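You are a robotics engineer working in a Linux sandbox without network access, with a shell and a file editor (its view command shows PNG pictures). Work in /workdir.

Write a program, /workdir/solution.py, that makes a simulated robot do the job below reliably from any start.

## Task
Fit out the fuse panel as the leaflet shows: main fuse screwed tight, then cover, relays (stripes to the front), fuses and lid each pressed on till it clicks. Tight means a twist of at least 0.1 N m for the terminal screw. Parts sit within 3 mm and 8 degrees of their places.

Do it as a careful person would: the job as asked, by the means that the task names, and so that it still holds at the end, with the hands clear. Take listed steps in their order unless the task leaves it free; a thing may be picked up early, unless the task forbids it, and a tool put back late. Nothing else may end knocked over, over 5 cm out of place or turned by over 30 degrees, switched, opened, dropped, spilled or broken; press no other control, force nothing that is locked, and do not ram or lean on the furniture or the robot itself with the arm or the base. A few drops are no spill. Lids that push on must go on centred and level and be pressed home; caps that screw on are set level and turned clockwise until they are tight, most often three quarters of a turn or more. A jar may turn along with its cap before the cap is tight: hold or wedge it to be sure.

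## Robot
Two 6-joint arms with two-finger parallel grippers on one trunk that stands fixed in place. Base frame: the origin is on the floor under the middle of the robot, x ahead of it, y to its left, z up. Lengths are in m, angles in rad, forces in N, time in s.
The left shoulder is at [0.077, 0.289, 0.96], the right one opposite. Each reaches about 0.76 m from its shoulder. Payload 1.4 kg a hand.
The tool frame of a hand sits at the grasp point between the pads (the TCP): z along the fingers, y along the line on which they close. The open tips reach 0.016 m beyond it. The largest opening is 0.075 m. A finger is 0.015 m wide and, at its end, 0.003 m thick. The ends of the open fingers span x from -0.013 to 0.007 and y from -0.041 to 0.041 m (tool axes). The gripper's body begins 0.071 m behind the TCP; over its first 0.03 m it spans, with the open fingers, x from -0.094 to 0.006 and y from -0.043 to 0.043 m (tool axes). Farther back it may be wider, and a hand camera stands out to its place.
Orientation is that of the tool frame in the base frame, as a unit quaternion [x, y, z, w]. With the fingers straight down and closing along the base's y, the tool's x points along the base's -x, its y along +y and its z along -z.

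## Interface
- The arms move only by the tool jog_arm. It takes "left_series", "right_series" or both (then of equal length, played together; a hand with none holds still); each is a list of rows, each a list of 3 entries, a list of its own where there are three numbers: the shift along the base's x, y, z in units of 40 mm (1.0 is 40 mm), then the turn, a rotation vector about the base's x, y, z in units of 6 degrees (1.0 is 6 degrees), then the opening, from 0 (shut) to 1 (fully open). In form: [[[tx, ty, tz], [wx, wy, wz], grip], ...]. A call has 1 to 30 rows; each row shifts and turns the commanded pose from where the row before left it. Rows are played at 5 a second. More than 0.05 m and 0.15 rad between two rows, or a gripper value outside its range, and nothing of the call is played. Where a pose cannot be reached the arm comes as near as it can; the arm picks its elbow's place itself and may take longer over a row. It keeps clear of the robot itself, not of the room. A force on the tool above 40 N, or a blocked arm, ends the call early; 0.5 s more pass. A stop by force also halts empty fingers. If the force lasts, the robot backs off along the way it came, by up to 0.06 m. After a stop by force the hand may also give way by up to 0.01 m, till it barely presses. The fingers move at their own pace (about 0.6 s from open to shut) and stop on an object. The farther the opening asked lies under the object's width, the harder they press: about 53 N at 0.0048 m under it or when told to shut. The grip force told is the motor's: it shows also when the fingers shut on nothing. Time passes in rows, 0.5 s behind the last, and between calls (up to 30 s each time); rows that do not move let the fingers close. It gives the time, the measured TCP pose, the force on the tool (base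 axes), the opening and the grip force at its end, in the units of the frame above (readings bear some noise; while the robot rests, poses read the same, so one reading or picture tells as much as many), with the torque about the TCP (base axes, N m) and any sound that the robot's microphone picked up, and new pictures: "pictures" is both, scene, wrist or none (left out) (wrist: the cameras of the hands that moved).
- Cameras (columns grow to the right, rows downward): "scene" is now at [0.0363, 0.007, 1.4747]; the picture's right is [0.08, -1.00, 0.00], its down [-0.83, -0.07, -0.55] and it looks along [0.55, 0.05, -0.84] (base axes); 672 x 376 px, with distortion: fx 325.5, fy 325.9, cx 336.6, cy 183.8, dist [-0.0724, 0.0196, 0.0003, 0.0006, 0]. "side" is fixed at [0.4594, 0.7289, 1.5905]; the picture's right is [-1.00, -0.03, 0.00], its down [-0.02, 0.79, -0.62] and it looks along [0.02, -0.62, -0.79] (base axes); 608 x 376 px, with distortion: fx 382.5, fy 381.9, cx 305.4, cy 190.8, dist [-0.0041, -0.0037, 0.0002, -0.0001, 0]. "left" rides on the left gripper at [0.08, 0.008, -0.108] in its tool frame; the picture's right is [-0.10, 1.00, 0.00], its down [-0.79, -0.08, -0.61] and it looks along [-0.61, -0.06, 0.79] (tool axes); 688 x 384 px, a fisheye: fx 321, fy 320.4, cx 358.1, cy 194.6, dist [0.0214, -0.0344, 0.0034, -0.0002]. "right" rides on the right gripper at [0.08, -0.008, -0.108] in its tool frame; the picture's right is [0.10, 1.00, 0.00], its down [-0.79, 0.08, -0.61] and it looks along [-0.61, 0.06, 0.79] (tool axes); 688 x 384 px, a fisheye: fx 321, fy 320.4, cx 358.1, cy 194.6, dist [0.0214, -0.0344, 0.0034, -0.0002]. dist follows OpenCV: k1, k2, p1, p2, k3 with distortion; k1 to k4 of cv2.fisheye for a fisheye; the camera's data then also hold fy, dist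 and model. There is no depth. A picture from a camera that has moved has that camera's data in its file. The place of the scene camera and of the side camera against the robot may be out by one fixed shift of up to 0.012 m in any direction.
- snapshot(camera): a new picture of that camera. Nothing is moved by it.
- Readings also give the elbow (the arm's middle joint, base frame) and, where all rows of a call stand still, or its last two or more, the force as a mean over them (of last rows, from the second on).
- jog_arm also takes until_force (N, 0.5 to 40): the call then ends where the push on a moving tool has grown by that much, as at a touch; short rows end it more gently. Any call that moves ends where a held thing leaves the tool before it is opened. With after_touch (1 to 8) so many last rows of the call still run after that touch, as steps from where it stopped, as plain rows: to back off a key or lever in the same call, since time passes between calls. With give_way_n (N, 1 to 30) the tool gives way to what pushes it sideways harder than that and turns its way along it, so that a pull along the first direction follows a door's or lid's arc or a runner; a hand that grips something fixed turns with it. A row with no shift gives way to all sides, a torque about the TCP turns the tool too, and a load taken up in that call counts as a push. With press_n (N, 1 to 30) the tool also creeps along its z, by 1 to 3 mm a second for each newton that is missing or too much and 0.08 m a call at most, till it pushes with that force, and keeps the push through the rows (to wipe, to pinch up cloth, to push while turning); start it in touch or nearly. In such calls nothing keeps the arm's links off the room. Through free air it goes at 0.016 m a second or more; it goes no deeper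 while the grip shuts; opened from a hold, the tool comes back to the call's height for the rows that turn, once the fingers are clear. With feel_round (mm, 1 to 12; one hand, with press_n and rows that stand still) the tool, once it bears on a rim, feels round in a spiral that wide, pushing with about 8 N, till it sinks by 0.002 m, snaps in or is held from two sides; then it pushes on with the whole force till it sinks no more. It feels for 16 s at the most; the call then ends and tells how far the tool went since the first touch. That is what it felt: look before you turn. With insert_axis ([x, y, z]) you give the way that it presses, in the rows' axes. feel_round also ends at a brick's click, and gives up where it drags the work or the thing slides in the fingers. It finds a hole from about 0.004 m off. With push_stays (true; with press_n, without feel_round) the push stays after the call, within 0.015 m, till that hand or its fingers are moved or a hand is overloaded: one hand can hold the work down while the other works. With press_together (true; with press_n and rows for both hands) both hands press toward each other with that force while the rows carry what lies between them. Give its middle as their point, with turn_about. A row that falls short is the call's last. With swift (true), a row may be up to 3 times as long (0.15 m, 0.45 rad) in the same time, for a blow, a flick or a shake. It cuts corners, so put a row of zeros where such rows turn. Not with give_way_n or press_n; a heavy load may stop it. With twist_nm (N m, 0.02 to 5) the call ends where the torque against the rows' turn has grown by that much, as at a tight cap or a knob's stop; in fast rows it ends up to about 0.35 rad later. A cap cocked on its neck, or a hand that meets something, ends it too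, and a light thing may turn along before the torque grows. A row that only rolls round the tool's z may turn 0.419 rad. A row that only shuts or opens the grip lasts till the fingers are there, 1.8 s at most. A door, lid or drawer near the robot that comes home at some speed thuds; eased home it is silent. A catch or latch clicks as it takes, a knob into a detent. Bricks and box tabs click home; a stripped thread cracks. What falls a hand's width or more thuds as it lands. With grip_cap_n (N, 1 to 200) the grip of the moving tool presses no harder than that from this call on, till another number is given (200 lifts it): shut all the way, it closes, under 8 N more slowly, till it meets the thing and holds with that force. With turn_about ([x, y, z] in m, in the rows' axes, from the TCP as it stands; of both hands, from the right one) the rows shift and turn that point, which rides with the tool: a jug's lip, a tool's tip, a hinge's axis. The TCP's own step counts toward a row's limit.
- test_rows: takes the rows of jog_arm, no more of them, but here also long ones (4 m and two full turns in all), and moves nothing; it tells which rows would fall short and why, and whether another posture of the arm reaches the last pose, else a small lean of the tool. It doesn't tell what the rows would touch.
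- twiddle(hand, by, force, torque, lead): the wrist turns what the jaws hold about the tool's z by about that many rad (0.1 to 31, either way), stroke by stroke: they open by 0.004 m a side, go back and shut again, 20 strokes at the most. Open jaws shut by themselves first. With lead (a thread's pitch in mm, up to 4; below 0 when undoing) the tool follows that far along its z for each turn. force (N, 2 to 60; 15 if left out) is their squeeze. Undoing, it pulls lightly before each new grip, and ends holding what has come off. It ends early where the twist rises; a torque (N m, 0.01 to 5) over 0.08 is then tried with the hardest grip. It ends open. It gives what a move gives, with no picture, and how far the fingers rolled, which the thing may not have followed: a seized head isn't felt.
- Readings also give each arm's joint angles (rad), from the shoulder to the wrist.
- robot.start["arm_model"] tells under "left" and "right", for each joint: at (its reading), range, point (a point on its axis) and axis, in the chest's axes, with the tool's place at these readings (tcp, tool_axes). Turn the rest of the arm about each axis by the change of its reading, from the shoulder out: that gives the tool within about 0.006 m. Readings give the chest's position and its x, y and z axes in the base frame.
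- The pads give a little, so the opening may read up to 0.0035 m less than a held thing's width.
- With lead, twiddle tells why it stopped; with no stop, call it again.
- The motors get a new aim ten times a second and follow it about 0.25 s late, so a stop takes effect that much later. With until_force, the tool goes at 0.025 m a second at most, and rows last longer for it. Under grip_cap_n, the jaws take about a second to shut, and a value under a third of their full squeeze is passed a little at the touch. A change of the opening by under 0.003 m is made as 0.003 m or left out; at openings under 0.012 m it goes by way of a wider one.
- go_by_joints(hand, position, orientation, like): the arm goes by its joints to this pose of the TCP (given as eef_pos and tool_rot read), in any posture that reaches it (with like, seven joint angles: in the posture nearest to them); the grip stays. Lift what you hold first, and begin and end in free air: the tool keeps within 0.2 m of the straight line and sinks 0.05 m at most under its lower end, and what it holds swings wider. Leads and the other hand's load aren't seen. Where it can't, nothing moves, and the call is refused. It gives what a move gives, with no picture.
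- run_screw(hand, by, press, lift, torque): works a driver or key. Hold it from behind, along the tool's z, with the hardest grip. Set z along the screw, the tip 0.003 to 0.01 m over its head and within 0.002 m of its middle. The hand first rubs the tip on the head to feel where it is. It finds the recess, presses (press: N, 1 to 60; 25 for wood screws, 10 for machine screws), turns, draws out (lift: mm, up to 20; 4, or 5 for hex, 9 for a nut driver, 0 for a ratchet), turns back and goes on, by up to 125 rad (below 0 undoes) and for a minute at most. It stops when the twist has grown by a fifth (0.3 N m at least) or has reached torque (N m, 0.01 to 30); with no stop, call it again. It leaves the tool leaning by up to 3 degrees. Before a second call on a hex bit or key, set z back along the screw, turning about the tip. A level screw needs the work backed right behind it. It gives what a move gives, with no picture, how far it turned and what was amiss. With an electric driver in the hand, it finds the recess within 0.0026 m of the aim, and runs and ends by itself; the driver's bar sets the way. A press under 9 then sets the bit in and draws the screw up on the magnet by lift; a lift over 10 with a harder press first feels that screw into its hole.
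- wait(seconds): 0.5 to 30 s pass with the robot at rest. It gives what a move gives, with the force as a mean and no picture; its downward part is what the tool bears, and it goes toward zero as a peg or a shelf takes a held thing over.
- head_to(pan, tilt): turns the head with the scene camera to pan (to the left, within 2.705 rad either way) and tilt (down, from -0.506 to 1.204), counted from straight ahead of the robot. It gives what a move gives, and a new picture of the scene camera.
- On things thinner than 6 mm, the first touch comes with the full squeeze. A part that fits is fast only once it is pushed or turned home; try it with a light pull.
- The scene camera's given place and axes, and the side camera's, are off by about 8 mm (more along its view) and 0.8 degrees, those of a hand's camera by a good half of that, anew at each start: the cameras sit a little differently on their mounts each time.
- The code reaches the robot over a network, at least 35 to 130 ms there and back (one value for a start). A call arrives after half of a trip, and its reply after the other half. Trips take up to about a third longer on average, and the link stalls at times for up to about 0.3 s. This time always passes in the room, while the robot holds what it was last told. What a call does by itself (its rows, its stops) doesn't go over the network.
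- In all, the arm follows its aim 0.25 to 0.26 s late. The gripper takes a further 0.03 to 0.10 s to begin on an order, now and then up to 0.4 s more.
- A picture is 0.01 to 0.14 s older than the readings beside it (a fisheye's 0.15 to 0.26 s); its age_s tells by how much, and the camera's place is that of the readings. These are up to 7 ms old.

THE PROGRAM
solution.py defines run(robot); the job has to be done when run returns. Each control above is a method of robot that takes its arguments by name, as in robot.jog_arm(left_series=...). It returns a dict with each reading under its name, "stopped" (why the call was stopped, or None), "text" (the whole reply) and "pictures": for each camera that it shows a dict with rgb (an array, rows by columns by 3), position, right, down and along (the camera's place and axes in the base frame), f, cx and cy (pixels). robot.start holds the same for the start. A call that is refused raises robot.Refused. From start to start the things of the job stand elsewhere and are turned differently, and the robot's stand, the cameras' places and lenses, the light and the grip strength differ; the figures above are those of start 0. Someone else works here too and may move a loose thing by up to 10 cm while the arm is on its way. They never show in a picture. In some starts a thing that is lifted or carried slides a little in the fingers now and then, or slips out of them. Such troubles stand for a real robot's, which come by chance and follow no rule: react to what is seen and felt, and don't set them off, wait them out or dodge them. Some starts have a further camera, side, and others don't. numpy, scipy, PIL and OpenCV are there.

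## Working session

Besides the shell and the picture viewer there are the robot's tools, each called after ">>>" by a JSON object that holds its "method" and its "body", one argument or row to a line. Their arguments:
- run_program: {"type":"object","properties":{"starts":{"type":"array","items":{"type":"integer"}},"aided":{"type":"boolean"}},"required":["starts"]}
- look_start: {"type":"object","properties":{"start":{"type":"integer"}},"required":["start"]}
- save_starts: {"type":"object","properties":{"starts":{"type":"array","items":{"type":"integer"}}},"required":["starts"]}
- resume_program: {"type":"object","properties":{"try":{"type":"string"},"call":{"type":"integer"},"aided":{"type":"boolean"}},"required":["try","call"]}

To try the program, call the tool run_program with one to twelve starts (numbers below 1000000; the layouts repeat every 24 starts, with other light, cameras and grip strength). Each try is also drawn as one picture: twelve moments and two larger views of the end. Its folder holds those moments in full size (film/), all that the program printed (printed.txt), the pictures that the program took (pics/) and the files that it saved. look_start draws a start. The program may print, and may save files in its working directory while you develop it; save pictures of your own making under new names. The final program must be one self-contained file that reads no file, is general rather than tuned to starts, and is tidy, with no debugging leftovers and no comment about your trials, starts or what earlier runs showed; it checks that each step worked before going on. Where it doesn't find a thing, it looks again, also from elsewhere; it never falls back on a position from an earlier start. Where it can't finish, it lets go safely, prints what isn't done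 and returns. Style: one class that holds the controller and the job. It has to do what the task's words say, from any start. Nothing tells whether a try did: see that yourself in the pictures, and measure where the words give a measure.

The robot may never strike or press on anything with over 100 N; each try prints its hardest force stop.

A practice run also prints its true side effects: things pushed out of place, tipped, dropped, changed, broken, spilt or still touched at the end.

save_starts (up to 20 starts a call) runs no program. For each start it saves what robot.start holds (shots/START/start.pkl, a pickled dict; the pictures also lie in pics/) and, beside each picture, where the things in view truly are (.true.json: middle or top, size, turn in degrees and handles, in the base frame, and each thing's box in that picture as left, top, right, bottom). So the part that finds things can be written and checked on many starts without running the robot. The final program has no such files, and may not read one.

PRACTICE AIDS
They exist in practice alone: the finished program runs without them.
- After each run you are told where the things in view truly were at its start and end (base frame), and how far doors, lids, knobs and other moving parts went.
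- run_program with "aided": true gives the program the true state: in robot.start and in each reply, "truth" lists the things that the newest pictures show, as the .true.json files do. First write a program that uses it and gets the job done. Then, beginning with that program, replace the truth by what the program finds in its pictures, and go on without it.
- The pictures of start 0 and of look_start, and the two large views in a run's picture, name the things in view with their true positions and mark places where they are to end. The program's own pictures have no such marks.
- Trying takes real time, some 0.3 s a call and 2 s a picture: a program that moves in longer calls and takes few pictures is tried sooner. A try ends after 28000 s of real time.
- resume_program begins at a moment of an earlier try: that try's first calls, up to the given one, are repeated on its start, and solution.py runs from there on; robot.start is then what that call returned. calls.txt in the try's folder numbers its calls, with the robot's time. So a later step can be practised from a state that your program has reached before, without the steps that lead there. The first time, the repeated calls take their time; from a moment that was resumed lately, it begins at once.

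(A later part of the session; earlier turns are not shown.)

```bash
cd /workdir && cat dev/job.py | head -400
```

```text
from ctl import *

CORNER = np.array([6, 0, 17.3]) * MM


def sizes(sides, play=0.7, stray=1.2, **millimetres):
    return SimpleNamespace(sides=sides, play=play * MM, stray=stray * MM, **{key: value * MM for key, value in millimetres.items()})


# For each kind of part: from how many sides it can be taken, its width there, its top and foot, how deep the fingers
# take it, the heights over its seat at which it first hovers and at which it sticks if amiss, its play in the seat,
# and how far it may stray along the fingers unseen.
KINDS = {
    "main": sizes(2, width=18.6, top=10.5, foot=-3.8, depth=9, hover=25, entry=2.7),
    "screw": sizes(24, width=11.0, top=4.5, foot=-11.5, depth=7.4, hover=25, entry=6, play=1.1, stray=3.2),
    "driver": sizes(4, width=33.8, top=95, foot=0, depth=35, hover=50, entry=33.5),
    "cover": sizes(2, width=28.8, top=29.3, foot=0, depth=15, hover=38, entry=17),
    "relay": sizes(4, width=27.5, top=26, foot=-11, depth=14, hover=32, entry=11),
    "fuse": sizes(2, width=8.7, top=21.8, foot=-12.5, depth=13, hover=32, entry=12.5),
    "lid": sizes(2, width=69.4, top=63.9, foot=0, depth=13, hover=48, entry=8.4),
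}

# The places on the panel, as the leaflet shows them.
POSTS = [flat(x * MM, -113 * MM, 15.3 * MM) for x in (25.4, -25.4)]
RELAY_PLACES = [("blue", 24, -24), ("white", 24, -70), ("white", -24, -24), ("brown", -24, -70)]
FUSE_PLACES = [("green", 24, 112), ("yellow", 24, 81), ("red", 24, 50), ("orange", 24, 19),
               ("blue", -24, 112), ("orange", -24, 81), ("yellow", -24, 50), ("green", -24, 19)]
SLIDES = [(0, 5, 0), (0, -5, 0), (5, 0, 0), (-5, 0, 0), (0, 0, 10), (0, 0, -10), (0, 0, 20), (0, 0, -20)]
TILTS = (*range(0, 51, 5), 53, 55, *range(57, 64))
THREAD, HEAD, STROKE, TIGHT = 5.7 * MM, 4.5 * MM, 98 * DEG, 0.27


def kind(name):
    return KINDS[name.split()[0]]


def both_ways(x, y, z):
    return [flat(x * MM, y * MM, z * MM, yaw) for yaw in (0, np.pi)]


def colour_of(part):
    return part.spots[0][0]


def pinch(floor, ahead, heading, tilt):
    """The tool pose at which the fingers' lowest corner is at the height floor and so far ahead of the z axis."""
    tool = leaning((0, 0, 0), 0, tilt)
    return flat(yaw=heading) @ frame(np.array([ahead, 0, floor]) - carry(tool, CORNER)) @ tool


def grasp_of(name, heading, tilt, depth):
    size = kind(name)
    if name == "driver":
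        return leaning((0, 0, 73 * MM), heading, tilt)
    ahead = depth / 2 * np.tan(tilt) - 6 * MM / np.cos(tilt)
    if size is KINDS["screw"]:
        ahead = -3.5 * MM / np.tan(2 * max(tilt, 20 * DEG))
    return pinch(size.top - depth, ahead, heading, tilt)


def tilt_of(tool):
    return np.arccos(np.clip(-tool[2, 2], -1, 1))


def heading_of(tool):
    return np.arctan2(-tool[0, 1], tool[1, 1])


def cramp(margin):
    return 3 * max(0.45 - margin, 0) + 6 * max(0.2 - margin, 0)


def eased(start, end, count):
    share = np.arange(1, count + 1) / count
    return start + (end - start) * (share / 2 + (1 - np.cos(np.pi * share)) / 4)


class Job(Base):
    # ------------------------------------------------------------ finding the parts
    def fit_part(self, view, name, doubt, reaches=NARROW, start=None):
        prior = self.pose(name)
        blockers = [planes for other, thing in self.things.items() if other not in (name, "leaflet")
                    for planes in solids_of(thing.model, self.pose(other), 0.3 * MM)]
        fit = fit_edges(view, self.things[name].model, prior, doubt, blockers, start, reaches)
        self.note("fit", name, fit.match, fit.count, gap(np.eye(4), inverse(prior) @ fit.pose) / ([MM] * 3 + [DEG] * 3))
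        self.shown(view, self.things[name].model, fit.pose, blockers)
        return fit

    def loose_on(self, root):
        return [name for name in ("driver", "main fuse") if self.things[name].on == root and not self.things[name].found]

    def use(self, hand):
        """Takes the other hand out of the way, and gets to know this one."""
        self.park("left" if hand == "right" else "right")
        if hand not in self.learnt:
            self.learn_arm(hand)

    def overlook(self, root):
        """Finds a thing that stands on the table, and what it carries, with the nearer hand's camera."""
        place = self.pose(root)[:3, 3] * (1, 1, 0) + (0, 0, TABLE + 0.125)
        hand = min(SIDE, key=lambda hand: np.linalg.norm(place - arm_base(hand)))
        self.use(hand)
        away = (place - arm_base(hand)) * (1, 1, 0)
        for swing, rise in ((0, 0), (20, 0.03), (-20, -0.005)):
            poses = (leaning(place + (0, 0, rise) - back * away, np.arctan2(away[1], away[0]) + swing * DEG, tilt * DEG)
                     for back in np.arange(0.03, 0.4, 0.04) for tilt in (10, 15, 20, 25, 30))
            self.travel(hand, next(pose for pose in poses if self.reachable(hand, pose) > 0.15), look=True)
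            view = self.wrist_view(hand)
            if self.locate(view, root, self.loose_on(root), span=0.05):
                for name in self.loose_on(root):
                    self.fit_loose(view, name)
                if root.endswith("rack"):
                    self.read_rack(view, root)
                self.things[root].found = True
                return
        raise Trouble(f"the {root} is not where it was seen")

    def read_rack(self, view, rack):
        """Tells the parts in a rack apart by their colours, and finds on which side a relay has its stripe."""
        parts = [thing for thing in self.things.values() if thing.on == rack]
        models = [thing.model for thing in parts]

        def shows(thing, corners, yaw=0.0):
            points = [point for _, point, _ in painted(None, corners, (5, 5, 1), inset=0)]
            return sample(view.rgb, project(view, carry(self.pose(thing.name) @ flat(yaw=yaw), points))[None])[0]

        tops = [shows(thing, box(18, 5, (kind(thing.name).top / MM,) * 2)) for thing in parts]
        fits = np.array([[likeness(view, colour_of(part), top).mean() for part in models] for top in tops])
        self.note("colours", np.diag(fits), fits.max(1))
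        for row, column in zip(*linear_sum_assignment(fits + 0.2 * np.eye(len(parts)), maximize=True)):
            parts[row].model = models[column]
        for thing in parts if rack == "relay rack" else ():
            light = [shows(thing, box((-10.5, -8.7), 12, (26, 26)), side * np.pi / 2).mean() for side in range(4)]
            self.note("stripe", thing.name, np.array(light))
            thing.at = thing.at @ flat(yaw=np.argmin(np.multiply(light, (0.7, 1, 1, 1))) * np.pi / 2)

    def fit_loose(self, view, name):
        """Finds how the driver stands in its hole, or the main fuse lies on its rests."""
        pose = self.pose(name)
        if name == "driver":
            over = lever(carry(pose, (0, 0, 0.02)), pose[:3, 3])
            doubt = over @ spread(np.array([1.5, 1.5, 1]), np.array([1.5, 1.5, 30])) @ over.T
            starts = [pose @ flat(yaw=yaw * DEG) for yaw in (0, 30, -30)]
        else:
            doubt = spread(np.array([3, 3, 0.7]), np.array([0.5, 2, 6]), pose[:3, :3])
            seen = search(view, self.things[name].model, pose, 0.012, [yaw_of(pose)], MM)[0]
            starts = [pose] + [seen @ flat(yaw=yaw * DEG) for yaw in (0, 10, -10)]
        fit = max((self.fit_part(view, name, doubt, start=start) for start in starts), key=lambda fit: fit.match)
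        if fit.match > 0.35:
            self.attach(name, self.things[name].on, fit.pose)

    def sight(self, hand, name, learn=True, span=0.02):
        """Makes sure of where a thing is, from close by. A picture that surprises is taken again: the arm may have shaken."""
        root = self.root(name)
        loose = self.loose_on(root)
        for within in (4.5 * MM, np.inf, np.inf):
            if within > 1:
                self.play(hand, [], 2, look=True)
            view = self.wrist_view(hand)
            if len(visible_marks(view, self.assembly(root, loose), self.pose(root), self.blockers([root]))) < 55:
                self.note("out of sight", root)
                return view
            if self.locate(view, root, loose, span, learn, within):
                if name in loose and name != "driver":
                    self.fit_loose(view, name)
                return view
        self.things[root].found = False
        raise Trouble(f"the {root} does not show where it should")

    def check_grip(self, hand):
        thing = self.held(hand)
        if thing and self.opening(hand) < kind(thing.name).width - 5 * MM:
            self.attach(thing.name, None)
            thing.lost = True
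            self.set_opening(hand, min(kind(thing.name).width + 7 * MM, FULL_OPENING))
            raise Trouble(f"the {thing.name} has left the fingers")

    def check_hold(self, hand):
        """Finds from the hand's picture how the held thing now sits in the fingers."""
        self.check_grip(hand)
        thing, tool = self.held(hand), self.tool(hand)
        if not len(thing.model.marks):
            return
        view, pose, axes = self.wrist_view(hand), self.pose(thing.name), turn((0, 0, heading_of(tool)))
        pads = frame(carry(tool, (0, 0, 0.008)), axes)
        over = lever(pads[:3, 3], pose[:3, 3])

        def fit_within(shift, angle, reaches, ahead=0, up=0, pivot=0):
            start = pads @ frame((ahead * MM, 0, up * MM), turn((0, pivot * DEG, 0))) @ inverse(pads) @ pose
            return self.fit_part(view, thing.name, over @ spread(np.array(shift), np.array(angle), axes) @ over.T, reaches, start)

        def fit_freely(shift, angle, enough, starts):
            fits = [fit_within(shift, angle, WIDE + (2, 2))]
            if fits[0].match < enough:
                fits += [fit_within(shift, angle, WIDE + (2, 2), *start) for start in starts]
            return max(fits, key=lambda fit: merit(fit) * (1.1 if fit is fits[0] else 1))

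        if thing.name == "driver":
            fit = fit_freely((8, 1, 8), (1, 10, 1), 0.7, SLIDES)
        else:
            # The camera looks along the pads: of a small thing it can tell only how far up or down it has slid.
            large = thing.name == "lid"
            fit = fit_within((0.3, 0.4, 0.8), (1.5, 2.5, 1.5) if large else (0.2, 0.2, 0.2), NARROW)
            slid = (fit_freely((2.5, 0.8, 3), (3, 6, 3), 0.55 * (fit.match < 0.55), SLIDES) if large else
                    fit_freely((0.4, 0.5, 3), (0.2, 0.2, 0.2), 0.55 * (fit.match < 0.55), SLIDES[:2]))
            if merit(slid) > 1.55 * merit(fit) and np.linalg.norm(gap(fit.pose, slid.pose)[:3]) > 1.5 * MM:
                self.note("SLID", gap(fit.pose, slid.pose)[:3] / MM, gap(fit.pose, slid.pose)[3:] / DEG)
                fit, thing.slid = slid, True
        if fit.match > 0.4:
            self.attach(thing.name, hand, fit.pose)

    # ------------------------------------------------------------ choosing a grasp
    def grasps(self, name, pose, tilts=TILTS, skews=(0,), backs=(0,)):
        """The grasps of a thing at pose that an arm can reach, the best first. Taken askew, the main fuse is held
        from corner to corner, while the cover turns as the fingers shut. A grasp may also lie nearer to the thing's end."""
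        size, options = kind(name), []
        for hand, side, tilt, skew, back in itertools.product(SIDE, range(size.sides), np.array(tilts) * DEG, np.array(skews) * DEG, backs):
            spot = flat(yaw=side * 2 * np.pi / size.sides) @ flat(-back)
            depth = 9 * MM if skew else size.depth
            grasp, hold = (spot @ grasp_of(name, share * skew, tilt, depth) for share in (1, 0.25))
            across = (size.width + (depth * np.tan(tilt) + 12 * MM * np.cos(tilt)) * abs(np.sin(skew))) / np.cos(skew)
            least = size.width
            if skew and name == "main fuse":
                grasp = hold = spot @ pinch(size.top - depth, MM, skew, tilt)
                across = least = size.width * np.cos(skew) + 27.8 * MM * abs(np.sin(skew))
            if joint_margin(hand, pose @ grasp) > -0.3 and across < 70 * MM:
                margin = min(self.reachable(hand, raised(pose @ grasp, lift)) for lift in (0, 0.04))
                if margin > 0.04:
                    options.append(SimpleNamespace(
                        hand=hand, grasp=grasp, hold=hold, tilt=tilt, skew=skew, margin=margin, widths=(least - 5 * MM, across + 2.5 * MM),
                        opening=min(across + 11 * MM, FULL_OPENING), cost=cramp(margin) + abs(tilt - 15 * DEG) + 2.5 * abs(skew) + 10 * back))
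        return sorted(options, key=lambda option: option.cost)

    def roomy(self, option, tool, boxes):
        return self.clearance(option.hand, [tool], option.opening, boxes) > 0.3 * MM

    def plan(self, name, pose, seats, grasps=None):
        """The best grasp with which a hand can take the thing from pose to one of the seats, or None."""
        best, boxes = None, self.obstacles([name])
        for option in self.grasps(name, pose) if grasps is None else grasps:
            if best and option.cost > best.cost:
                break
            if self.roomy(option, pose @ option.grasp, boxes):
                eye, top = carry(pose @ option.grasp, CAMERA_MOUNT[option.hand][:3, 3]), carry(pose, (0, 0, kind(name).top))
                blind = distances(np.linspace(eye, top, 16)[:12] + (0, 0, 0.02), boxes).min() < 8 * MM
                for seat in seats:
                    if joint_margin(option.hand, seat @ option.hold) > -0.3:
                        margin = min(self.reachable(option.hand, raised(seat @ option.hold, lift)) for lift in (0, 0.04))
                        cost = option.cost + cramp(margin) + 0.6 * blind
                        if margin > 0.04 and (best is None or cost < best.cost) and self.roomy(option, seat @ option.hold, boxes):
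                            best = SimpleNamespace(**{**vars(option), "cost": cost}, seat=seat)
        return best

    def stopovers(self, name):
        """On what the thing could be set down to be taken anew, and a list of poses for each place there."""
        if name == "main fuse":
            return "panel", [[self.pose("panel") @ flat(0, y * MM, -kind(name).foot, yaw * DEG) for yaw in range(0, 360, 15)]
                             for y in (-47, 0, 35)]
        return None, self.free_spots(name) if name.split()[0] in ("cover", "relay", "lid") else []

    def free_spots(self, name):
        panel = self.pose("panel")
        spots = np.array([(panel[0, 3] + x, panel[1, 3] + y, TABLE) for x in np.arange(-0.16, 0.15, 0.02) for y in np.arange(-0.5, 0.51, 0.02)])
        columns = [(pose, corners + [[0, 0, -1], [0, 0, 1]]) for pose, corners in self.obstacles([name, "leaflet"])]
        room = distances(spots + (0, 0, 0.2), columns) - np.linalg.norm(box_points(self.things[name].model)[:, :2], axis=1).max()
        base = min((arm_base(hand) for hand in SIDE), key=lambda base: np.linalg.norm(base - self.pose(name)[:3, 3]))
        away = (spots - base)[:, :2]
        cost = np.linalg.norm(spots - self.pose(name)[:3, 3], axis=1) + 2 * np.abs(np.hypot(*away.T) - 0.5) - 3 * np.minimum(room, 0.04)
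        yaws = [(side + swing) * DEG for side in range(0, 360, 360 // min(kind(name).sides, 4)) for swing in (-25, 0, 25)]
        return [[flat(*spots[k, :2], TABLE - kind(name).foot, np.arctan2(*away[k, ::-1]) + yaw) for yaw in yaws]
                for k in np.argsort(cost) if room[k] > 0.012][:60:3]

    def plan_stopover(self, name, seats):
        """A plan that sets the thing down, nearer or turned, so that it can go on from there to a seat."""
        pose, boxes, plans = self.pose(name), self.obstacles([name]), []
        rough = {"cover": (range(-50, 51, 10), (0, 11 * MM, 22 * MM)), "main fuse": ((0, 45, -45, 56, -56, 67, -67), (0,))}
        grasps = self.grasps(name, pose, TILTS[4:], *rough[name]) if name in rough else self.grasps(name, pose)
        grasps = list(itertools.islice((option for option in grasps if self.roomy(option, pose @ option.grasp, boxes)), 8))
        holder, places = self.stopovers(name)
        for poses in places:
            for stopover in poses:
                first = self.plan(name, pose, [stopover], grasps)
                second = first and self.plan(name, stopover, seats)
                if second:
                    plans.append((first.cost + second.cost, SimpleNamespace(**vars(first), holder=holder)))
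            if len(plans) > 8:
                break
        return min(plans, key=lambda plan: plan[0])[1] if plans else None

    # ------------------------------------------------------------ taking, setting down and pressing
    def pick(self, name, plan):
        hand, size = plan.hand, kind(name)
        self.note("pick", name, hand, "tilt", plan.tilt / DEG, "heading", heading_of(self.pose(name) @ plan.grasp) / DEG, "margin", plan.margin)
        self.use(hand)
        self.grip[hand] = plan.opening / FULL_OPENING
        expected = self.pose(name)
        tool = expected @ plan.grasp
        self.travel(hand, tool @ flat(z=-0.075) if name == "driver" else raised(tool, size.depth + 0.022), look=True)
        self.sight(hand, name, span=0.02 if self.root(name) == "panel" else 0.11)
        change = gap(expected, self.pose(name))
        if np.linalg.norm(change[:3]) > 0.012 or abs(change[5]) > 8 * DEG or self.reachable(hand, self.pose(name) @ plan.grasp) < 0.02:
            self.note("MOVED", name, change[:3] / MM, change[5] / DEG)
            return
        self.move(hand, raised(self.pose(name) @ plan.grasp, min(size.depth + 3 * MM, 0.018)), look=True)
        self.sight(hand, name)
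        self.trim(hand, 0.6)
        self.play(hand, [self.as_read(hand, raised(self.pose(name) @ plan.grasp, height))
                         for height in np.linspace(min(size.depth, 0.015), -0.5 * MM, 4)], look=size is KINDS["screw"])
        if size is KINDS["screw"]:
            self.centre_on(hand, name, plan.grasp)
        if np.linalg.norm(gap(self.pose(name) @ plan.grasp, self.tool(hand))[:3]) > 4 * MM:
            raise Trouble(f"the fingers did not get round the {name}")
        self.grip[hand] = 0.0
        if plan.skew:
            self.play(hand, [], 6, grip_cap_n=5)
            self.force(hand, "gently")
        self.play(hand, [], 1, grip_cap_n=200)
        self.force(hand, "shut")
        if not plan.widths[0] < self.opening(hand) < plan.widths[1]:
            self.set_opening(hand, plan.opening)
            raise Trouble(f"the fingers did not shut on the {name}")
        # The pads centre and square the thing; along them it stays as it was met.
        off = gap(np.eye(4), inverse(self.pose(name) @ plan.grasp) @ self.tool(hand))
        self.note("hold", name, off[:3] / MM, off[3:] / DEG)
        self.things[name].home = self.things[name].on, self.things[name].at
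        self.things[name].tilt, self.things[name].slid = plan.tilt, False
        self.things[name].on = hand
        self.things[name].at = inverse(plan.hold @ nudged(np.eye(4), off * (1, 0, 1, 0, 1, 0)))
        self.move(hand, raised(self.tool(hand), size.entry + 6 * MM), 8 * MM, trim=1)
        self.check_grip(hand)

    def centre_on(self, hand, name, grasp):
        """Brings the open fingers, as the camera shows them, evenly round a thing that one of them alone would tip."""
        for count in range(4):
            self.locate(self.wrist_view(hand), self.root(name), self.loose_on(self.root(name)), learn=False, within=4 * MM)
            off = gap(self.tool(hand), self.pose(name) @ grasp)[:3] @ turn((0, 0, heading_of(self.tool(hand))))
            self.note("centre", off / MM)
            if count == 3 or (np.abs(off) < np.array([1.2, 0.7, 0.9]) * MM).all():
                return
            self.move(hand, self.pose(name) @ grasp, trim=1, still=2, look=True)

    def holding(self, hand, pose, force=0.0):
        """The aim that puts the held thing at pose and pushes it down with force."""
        at = self.held(hand).at
        return pushing(hand, self.as_read(hand, pose @ inverse(at)), at[:3, 3], (0, 0, -force))

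    def height(self, hand, seat):
        """How far the held thing is over its seat."""
        off = gap(np.eye(4), inverse(seat) @ self.pose(self.held(hand).name))
        self.note("off seat", off[:3] / MM, off[3:] / DEG, "F", np.array(self.now[f"{hand}_contact_force"]), self.now["t"])
        return off[2]

    def line_up(self, hand, root, seat, heights):
        """Brings the held thing over a seat on root, nearer and nearer, looking at both each time."""
        name = self.held(hand).name
        for k, height in enumerate(heights):
            goal = raised(self.pose(root) @ seat, height) @ inverse(self.things[name].at)
            if k == 0 and np.linalg.norm(gap(self.tool(hand), goal)[:2]) > 0.01:
                self.travel(hand, goal, look=True)
            else:
                self.move(hand, goal, 0.01, look=True)
            self.sight(hand, root)
            self.check_hold(hand)
            self.height(hand, self.pose(root) @ seat)
        return self.pose(root) @ seat

    def seen_off(self, hand, root, place):
        """The held thing's shift from place as the camera shows it: under load the readings are no guide."""
        local = self.local[hand]
        self.sight(hand, root, learn=False)
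        self.height(hand, self.pose(root) @ place)
        off, self.local[hand] = (inverse(self.pose(root) @ place) @ self.pose(self.held(hand).name))[:3, 3], local
        return off

    def enter(self, hand, root, seat):
        """Lowers the held thing into its seat on root. Where it meets the rim, it is lifted and tried at the next likely spot."""
        name = self.held(hand).name
        size = kind(name)
        spots = np.mgrid[-6:6.1:0.25, -6:6.1:0.25].reshape(2, -1).T * MM
        axes = turn((0, 0, heading_of(inverse(self.things[name].at))))[:2, :2]
        left = np.ones(len(spots))
        for attempt in range(3 if size is KINDS["screw"] else 2):
            place = self.line_up(hand, root, seat, (size.hover, size.entry + 3.5 * MM)[attempt > 0:])
            odds = (1 + ((spots @ axes / (size.stray + 2 * MM * self.things[name].slid, 0.9 * MM)) ** 2).sum(1)) ** -2
            self.trim(hand, 0.6)
            lead = np.zeros(2)
            for peck in range(6):
                spot = spots[(odds * left).argmax()]
                rim = raised(place @ flat(*(spot + lead)), size.entry)
                rows = [(6, 0), (6, 0), (3.5, 0)] * (peck > 0) + [(1.5, 0), (-0.5, 0), (-2.5, 0), (-2.5, 3), (-2.5, 6)]
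                self.play(hand, [self.holding(hand, raised(rim, height * MM), force) for height, force in rows], look=True)
                off = self.seen_off(hand, root, seat)
                self.note("peck", spot / MM, lead / MM, off / MM, self.held_truth(hand))
                if off[2] < size.entry - 1.4 * MM:
                    return self.pose(root) @ seat
                for tried, weight in ((off[:2], 0.92), (spot, 0.45)):
                    left *= 1 - weight * np.exp(-(np.linalg.norm(spots - tried, axis=1) / size.play) ** 4)
                lead += np.clip(0.7 * (spot - off[:2]), -MM, MM)
            self.play(hand, [self.holding(hand, raised(rim, 8 * MM))])
        raise Trouble(f"the {name} does not go into its place")
```

```bash
cd /workdir && sed -n 400,740p dev/job.py
```

```text
        raise Trouble(f"the {name} does not go into its place")

    def release(self, hand, on, pose, look=False):
        name = self.held(hand).name
        self.attach(name, on, pose)
        self.set_opening(hand, min(self.opening(hand) + (6.5 if kind(name) is KINDS["screw"] else 10) * MM, FULL_OPENING))
        self.move(hand, raised(self.tool(hand), kind(name).depth + 8 * MM), 0.01, trim=1, look=look)

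    def set_down(self, hand, on, at):
        """Puts the held thing on the table, or into a holder."""
        thing = self.held(hand)
        if on in (None, "panel"):
            self.travel(hand, raised(self.pose(on) @ at, 0.02) @ inverse(thing.at), look=True)
            if on:
                self.sight(hand, on)
            self.check_hold(hand)
            self.move(hand, raised(self.pose(on) @ at, -5 * MM) @ inverse(thing.at), 4 * MM, until_force=7)
            self.height(hand, self.pose(on) @ at)
            self.trim(hand, 1)
            thing.found = False
        else:
            if thing.name == "driver":
                forward = at @ flat(yaw=heading_of(inverse(thing.at)))
                self.line_up(hand, on, forward @ flat(-0.05) @ inverse(forward) @ at, (0.048,))
            place = self.enter(hand, on, at)
            heights = np.linspace(kind(thing.name).entry - 5 * MM, -MM, 5)
            self.play(hand, [self.holding(hand, raised(place, height)) for height in heights], until_force=12)
            entry = kind(thing.name).entry
            if self.height(hand, place) > (entry / 2 if thing.name == "driver" else max(entry / 2, entry - 3 * MM)):
                raise Trouble(f"the {thing.name} sticks in the {on}")
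        self.release(hand, on, self.pose(on) @ at)

    def fetch(self, name, seats):
        """Takes the thing so that it can go on one of the panel's seats, and tells with which hand and on which."""
        thing = self.things[name]
        for _ in range(8):
            if thing.on in SIDE and thing.goal.final:
                return thing.on, thing.goal.at
            if thing.on in SIDE:
                self.set_down(thing.on, thing.goal.on, thing.goal.at)
            if thing.lost:
                raise Trouble(f"the {name} is lost")
            if not self.things[self.root(name)].found:
                self.overlook(self.root(name))
            places = [self.pose("panel") @ seat for seat in seats]
            direct = self.plan(name, self.pose(name), places)
            plan = direct or self.plan_stopover(name, places)
            if plan is None:
                break
            holder = "panel" if direct else plan.holder
            thing.goal = SimpleNamespace(final=bool(direct), on=holder, at=inverse(self.pose(holder)) @ plan.seat)
            self.pick(name, plan)
        raise Trouble(f"no grasp takes the {name} to its place")

    def press(self, hand, aim, point, limit):
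        """Pushes down with a point of the tool, harder and harder, until a click is heard or the force is at its limit."""
        for force in range(14, 90, 7):
            stopped = self.clicked or self.play(hand, [pushing(hand, aim, point, (0, 0, -f)) for f in (force - 4, force)], 1)
            self.force(hand, f"press {force}")
            if stopped or self.clicked or self.now[f"{hand}_contact_force"][2] > limit:
                break
        self.play(hand, [aim])

    def press_with_tips(self, hand, name):
        """Presses on the top of a thing with shut fingers until it clicks."""
        tool, top = self.tool(hand), self.pose(name) @ flat(z=kind(name).top)
        top = flat(*top[:3, 3]) @ pinch(0, 0, heading_of(tool), tilt_of(tool))
        self.grip[hand] = 0.0
        self.move(hand, raised(top, 0.014), trim=1, still=3, look=True)
        self.locate(self.wrist_view(hand), "panel", [name])
        self.move(hand, raised(top, 2 * MM), 4 * MM)
        self.press(hand, self.as_read(hand, top), CORNER, 35)
        self.move(hand, raised(top, 0.025), 0.01, trim=0)

    def click_in(self, name, seats):
        hand, seat = self.fetch(name, seats)
        size, self.clicked = kind(name), False
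        # Should this go amiss, the next attempt puts the part back and takes it anew.
        self.things[name].goal = SimpleNamespace(final=False, on=self.things[name].home[0], at=self.things[name].home[1])
        place = self.enter(hand, "panel", seat)
        self.play(hand, [self.holding(hand, raised(place, height), 4) for height in np.linspace(size.entry - 5 * MM, 0, 4)])
        self.press(hand, self.holding(hand, place), self.things[name].at[:3, 3], 27)
        if not self.clicked and self.seen_off(hand, "panel", seat)[2] > size.entry - 1.4 * MM:
            raise Trouble(f"the {name} is not in its place")
        self.release(hand, "panel", place)
        if not self.clicked:
            self.press_with_tips(hand, name)
        if not self.clicked:
            raise Trouble(f"the {name} did not click")
        self.things[name].fast = True

    # ------------------------------------------------------------ the main fuse and its screws
    def lay_main_fuse(self):
        hand, seat = self.fetch("main fuse", both_ways(0, -113, 14.3))
        place = self.enter(hand, "panel", seat)
        self.play(hand, [self.holding(hand, raised(place, -0.5 * MM), force) for force in (3, 0)])
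        self.release(hand, "panel", place, look=True)
        fit = self.fit_part(self.sight(hand, "panel"), "main fuse", spread(np.array([2, 2, 1.5]), np.array([3, 3, 3])))
        off = gap(self.pose("main fuse"), fit.pose)
        self.note("LAID", off[:3] / MM, off[3:] / DEG, fit.match)
        self.things["main fuse"].found = fit.match < 0.55 or (np.abs(off[:3]).max() < 3 * MM and np.abs(off[3:]).max() < 8 * DEG)
        if not self.things["main fuse"].found:
            raise Trouble("the main fuse does not lie on its posts")

    def start_screw(self, name, post):
        hand, seat = self.fetch(name, [raised(post, THREAD) @ flat(yaw=yaw * DEG) for yaw in range(0, 360, 15)])
        place = self.enter(hand, "panel", seat)
        self.play(hand, [self.holding(hand, raised(place, height * MM)) for height in (1, -1)])
        boxes, at = self.obstacles(), self.things[name].at
        turned = list(itertools.takewhile(
            lambda pose: self.reachable(hand, pose @ inverse(at)) > 0.05 and self.clearance(hand, [pose @ inverse(at)], 0.016, boxes) > 0,
            (place @ flat(yaw=-yaw * DEG) for yaw in range(8, 57, 8))))
        self.note("start turn", len(turned) * 8)
        self.play(hand, [self.holding(hand, raised(pose, -1.5 * MM)) for pose in turned], 1)
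        self.height(hand, place)
        self.release(hand, "panel", place, look=True)
        self.sight(hand, "panel")
        rise = self.seen_rise(hand, post)
        if rise is not None and rise < 2 * MM:
            raise Trouble(f"the {name} does not stand in its post")

    def stroke_room(self, hand, at, post):
        """The lowest and highest yaw of the driver, held as at says, that the arm reaches over a post."""
        axis, boxes = self.pose("panel") @ raised(post, HEAD), self.obstacles(["driver"])
        away = axis[:3, 3] - arm_base(hand)
        middle = np.arctan2(away[1], away[0]) - heading_of(axis @ inverse(at))

        def free(yaw):
            tool = axis @ flat(yaw=yaw) @ inverse(at)
            return self.reachable(hand, raised(tool, 0.005)) > 0.07 and self.clearance(hand, [tool], 0.034, boxes) > 0

        return [middle + sign * 4 * DEG * len(list(itertools.takewhile(free, middle + sign * np.arange(4, 65, 4) * DEG))) for sign in (-1, 1)]

    def fetch_driver(self):
        driver = self.things["driver"]
        for _ in range(4):
            if driver.on in SIDE:
                return driver.on
            if driver.lost:
                break
            if not self.things["stand"].found:
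                self.overlook("stand")
            pose, options = self.pose("driver"), []
            for option in self.grasps("driver", pose, range(30, 71, 5)):
                if self.clearance(option.hand, [pose @ option.grasp], option.opening, self.obstacles(["driver"])) > 0:
                    sweep = min(np.ptp(self.stroke_room(option.hand, inverse(option.grasp), post)) for post in POSTS)
                    options.append((4 * min(sweep, 104 * DEG) + min(sweep, 120 * DEG) / 2 + min(option.margin, 0.4) / 2 - option.tilt, option))
            if options:
                self.pick("driver", max(options, key=lambda option: option[0])[1])
        raise Trouble("no grasp takes the screwdriver")

    def twist(self, hand):
        """The torque with which the screw resists the driver."""
        force = self.now.get(f"{hand}_mean force", self.now[f"{hand}_contact_force"])
        return self.now[f"{hand}_ft_torque"][2] + np.cross(self.tool(hand)[:3, 3] - self.pose("driver")[:3, 3], force)[2]

    def seen_rise(self, hand, post):
        """How far a screw stands up from the copper tab on its post, by how much of the tab it hides; None if none shows."""
        view, tab = self.wrist_view(hand), self.pose("panel") @ post
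        spots = np.mgrid[-7:7.1:0.5, -7.5:7.6:0.5, :1].reshape(3, -1).T * MM
        pixels = project(view, carry(tab, spots))
        solids = solids_of(self.assembly("panel", ["screw 0", "screw 1"]), self.pose("panel"), 0.1 * MM)
        shown = in_picture(view, pixels) & ~hidden(view.pose[:3, 3], carry(tab, spots), solids)
        if shown.sum() < 300:
            return None
        red, _, blue = ((sample(view.rgb, pixels[None, shown])[0] + 4) / table_colour(view)).T
        copper = np.clip((red - blue) / (red + blue), -0.1, 0.25)
        slope = carry(inverse(tab), view.pose[:3, 3]) - spots[shown]
        slope, spots = slope[:, :2] / slope[:, 2:], spots[shown, :2] / MM

        def covers(low, high, radius):
            height = np.clip(-(spots * slope).sum(1) / (slope ** 2).sum(1), low, high)
            return np.clip(radius - np.linalg.norm(spots + height[:, None] * slope, axis=1) + 0.5, 0, 1)

        # Blur and shade make the screw look somewhat taller and its travel shorter than they are.
        rises = np.arange(-1, 10, 0.2)
        fits = [np.corrcoef(-copper, np.max([covers(rise + 2, rise + 4, 5.2), covers(rise, rise + 2, 4), covers(0, rise, 2.7)], 0))[0, 1]
                for rise in rises]
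        self.note("rise", rises[np.argmax(fits)], max(fits), self.screw_truth())
        return (rises[np.argmax(fits)] - 1.1) / 0.78 * MM if max(fits) > 0.75 else None

    def stray(self, hand):
        """By how much the held thing truly lies off the place where the hand's aim should have put it."""
        thing = self.held(hand)
        self.sight(hand, "panel", learn=False)
        self.check_hold(hand)
        return gap(true_tool(hand, self.aim[hand], self.errors[hand]) @ thing.at, self.pose(thing.name))

    def tighten(self, name, post):
        """Runs a screw down in quarter turns: the leaning hand swings round it, lifts the tip and swings back."""
        hand, driver = self.fetch_driver(), self.things["driver"]
        low, high = self.stroke_room(hand, driver.at, post)
        last, middle, first = yaws = (low + high) / 2 + np.array([-0.5, 0, 0.5]) * STROKE
        rise = (inverse(post) @ self.things[name].at)[2, 3]
        self.note("strokes", (high - low) / DEG, "from", heading_of(flat(yaw=first) @ inverse(self.things["driver"].at)) / DEG)

        def tip(yaw, height, force=0.0):
            """Under load the hand also draws back or pushes on, to undo what the driver has pivoted in the fingers."""
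            stray = np.array([np.interp(yaw, yaws, column) for column in strays.T])
            draw = np.clip(0.7 * (tilt_of(driver.at) - driver.tilt) / DEG, -3, 3) * min((first - yaw) / (30 * DEG), 1) * (force > 5) * MM
            ahead = turn((0, 0, heading_of(inverse(driver.at))))[:, 0]
            spot = self.pose("panel") @ raised(post, rise + HEAD + height * MM) @ flat(yaw=yaw) @ frame(-draw * ahead)
            return self.holding(hand, self.local[hand] @ nudged(spot, -stray), force)

        def back(yaw, height=4.5):
            return [tip(y, height) for y in (yaw, *eased(yaw, first, 7))] + [tip(first, 3), tip(first, 1.5)]

        self.line_up(hand, "panel", raised(post, rise + HEAD) @ flat(yaw=first), (0.02, 0.011))
        self.trim(hand, 0.5)
        strays = np.tile(self.stray(hand), (3, 1))
        rises = []
        for k in (1, 0):
            self.play(hand, [tip(yaw, 10) for yaw in eased(yaws[k + 1], yaws[k], 6)], look=True)
            with contextlib.suppress(Trouble):
                strays[:k + 1] = self.stray(hand)
        idle = [self.twist(hand)]
        self.play(hand, back(last, 8), look=True, swift=True)
        while len(rises) < 12 or rises[-12] - rise > 0.8 * MM:
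            rises.append(rise)
            for attempt in range(3):
                error = self.stray(hand) - strays[2]
                self.note("hover", len(rises) - 1, error[:3] / MM, "tilt", np.arccos(-self.things["driver"].at[2, 2]) / DEG, self.screw_truth())
                strays[2] += 0.6 * error
                if np.linalg.norm(error[:2]) < 2 * MM and abs(error[2]) < 2.5 * MM:
                    break
                self.play(hand, back(first - 15 * DEG)[::3], look=True, swift=True)
            seen = self.seen_rise(hand, post)
            rise = rise if seen is None else np.clip(0.7 * rise + 0.3 * seen, 0, THREAD + MM)
            path = np.linspace(first - 2 * DEG, last, 17)[1:] if rise < 1.1 * MM else eased(first - 2 * DEG, last, 9)
            turning = [tip(first - 1 * DEG, -1), tip(first - 2 * DEG, -2.5, 3)] + [tip(yaw, -2.5, 7.5) for yaw in path]
            stopped = self.play(hand, turning, swift=True, twist_nm=0.15)
            self.check_grip(hand)
            yaw = middle + wrap(yaw_of(inverse(self.pose("panel")) @ self.pose("driver")) - middle) if stopped else last
            height = self.height(hand, self.pose("panel") @ raised(post, HEAD + rise))
            self.note("turned", (first - yaw) / DEG, "twist", self.twist(hand), height / MM)
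            if height < -8 * MM and seen is None:
                self.play(hand, [tip(yaw, height) for height in (0, 6, 12, 18)])
                raise Trouble(f"the screwdriver does not meet the {name}")
            for nudge in range(14 if stopped else 0):
                twist = self.twist(hand) - np.median(idle)
                if twist >= TIGHT or yaw < last - 4 * DEG or (nudge > 3 and twist < 0.08):
                    break
                yaw -= 2.5 * DEG
                self.play(hand, [tip(yaw, -2.5, 8)], 2)
                self.note("twist", self.twist(hand), self.height(hand, self.pose("panel") @ raised(post, HEAD)), self.screw_truth())
            twist, rise = self.twist(hand) - np.median(idle), max(rise - 0.23 * MM * (height < 0), 0)
            idle.append(self.twist(hand))
            yaw += (2.5 + 4 * max(twist, 0)) * DEG
            if twist >= TIGHT and rise < 1.5 * MM:
                self.play(hand, [tip(yaw, height) for height in (-2.5, -2.5, 1, 6, 12, 18)])
                self.note("lifted", self.screw_truth())
                self.things[name].at = post
                return
            self.things[name].at = raised(post, rise)
            self.play(hand, [tip(yaw, -1)] * (2 if twist > 0.1 else 0) + back(yaw), look=True, swift=True)
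        raise Trouble(f"the {name} does not get tight")

    # ------------------------------------------------------------ the job
    def get_ready(self):
        self.survey()
        for hand in SIDE:
            self.find_mount(hand)

    def put_driver_back(self):
        driver = self.things["driver"]
        if driver.on != "stand":
            hand = self.fetch_driver()
            self.set_down(hand, "stand", flat(0, 0, 6 * MM, yaw_of(driver.home[1])))

    def next_of(self, word, colour):
        parts = [thing for name, thing in self.things.items()
                 if name.startswith(word + " ") and name[-1].isdigit() and colour_of(thing.model) == colour and not thing.fast]
        return min(parts, key=lambda thing: thing.on == word + " rack").name

    def click_next(self, word, colour, seats):
        self.click_in(self.next_of(word, colour), seats)

    def steps(self):
        yield "finding the parts", self.get_ready
        yield "laying the main fuse", self.lay_main_fuse
        for k in (0, 1):
            yield f"starting screw {k}", partial(self.start_screw, f"screw {k}", POSTS[k])
        for k in (0, 1):
            yield f"tightening screw {k}", partial(self.tighten, f"screw {k}", POSTS[k])
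        yield "putting the screwdriver back", self.put_driver_back
        yield "the cover", partial(self.click_in, "cover", both_ways(0, -113, 0))
        for colour, x, y in RELAY_PLACES:
            yield f"a {colour} relay", partial(self.click_next, "relay", colour, both_ways(x, y, 0)[:1])
        for colour, x, y in FUSE_PLACES:
            yield f"a {colour} fuse", partial(self.click_next, "fuse", colour, both_ways(x, y, 0))
        yield "the lid", partial(self.click_in, "lid", both_ways(0, 0, -8.4))

    def recover(self, afresh):
        """Lifts the hands into free air and looks the table over again. Afresh, a held thing is put back first."""
        for hand in SIDE:
            tool, thing = self.tool(hand), self.held(hand)
            if tool[2, 3] < TABLE + 0.12:
                self.move(hand, raised(tool, 0.035), 8 * MM, trim=1)
            if thing:
                self.check_grip(hand)
                if afresh or thing.home[0] and not self.things[thing.home[0]].found:
                    self.survey()
                if afresh:
                    self.set_down(hand, *thing.home)
        if not any(map(self.held, SIDE)):
            self.survey()

    def attempt(self, label, step):
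        for count in range(5):
            try:
                if count:
                    self.recover(count == 2)
                step()
                return True
            except Exception as trouble:
                print(f"{label}: {trouble}")
                self.note("TROUBLE", label, trouble, "" if isinstance(trouble, Trouble) else __import__("traceback").format_exc())
        return False

    def let_go(self, hand):
        """Puts what the hand holds back where it came from, or else on a free spot of the table."""
        thing = self.held(hand)
        spots = (pose for poses in self.free_spots(thing.name) for pose in poses if self.reachable(hand, pose @ inverse(thing.at)) > 0.05)
        for place in [thing.home] + [(None, pose) for pose in itertools.islice(spots, 2)]:
                if self.held(hand):
                    self.move(hand, raised(self.tool(hand), 0.03), 8 * MM, trim=1)
                    self.set_down(hand, *place)

    def run(self):
        steps = list(self.steps())
        while steps and self.attempt(*steps[0]):
            del steps[0]
        for hand in filter(self.held, SIDE):
            self.let_go(hand)
        for hand in SIDE:
                self.park(hand)
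        print("Not done: " + ", ".join(label for label, _ in steps) if steps else "The fuse panel is fitted out.")
```

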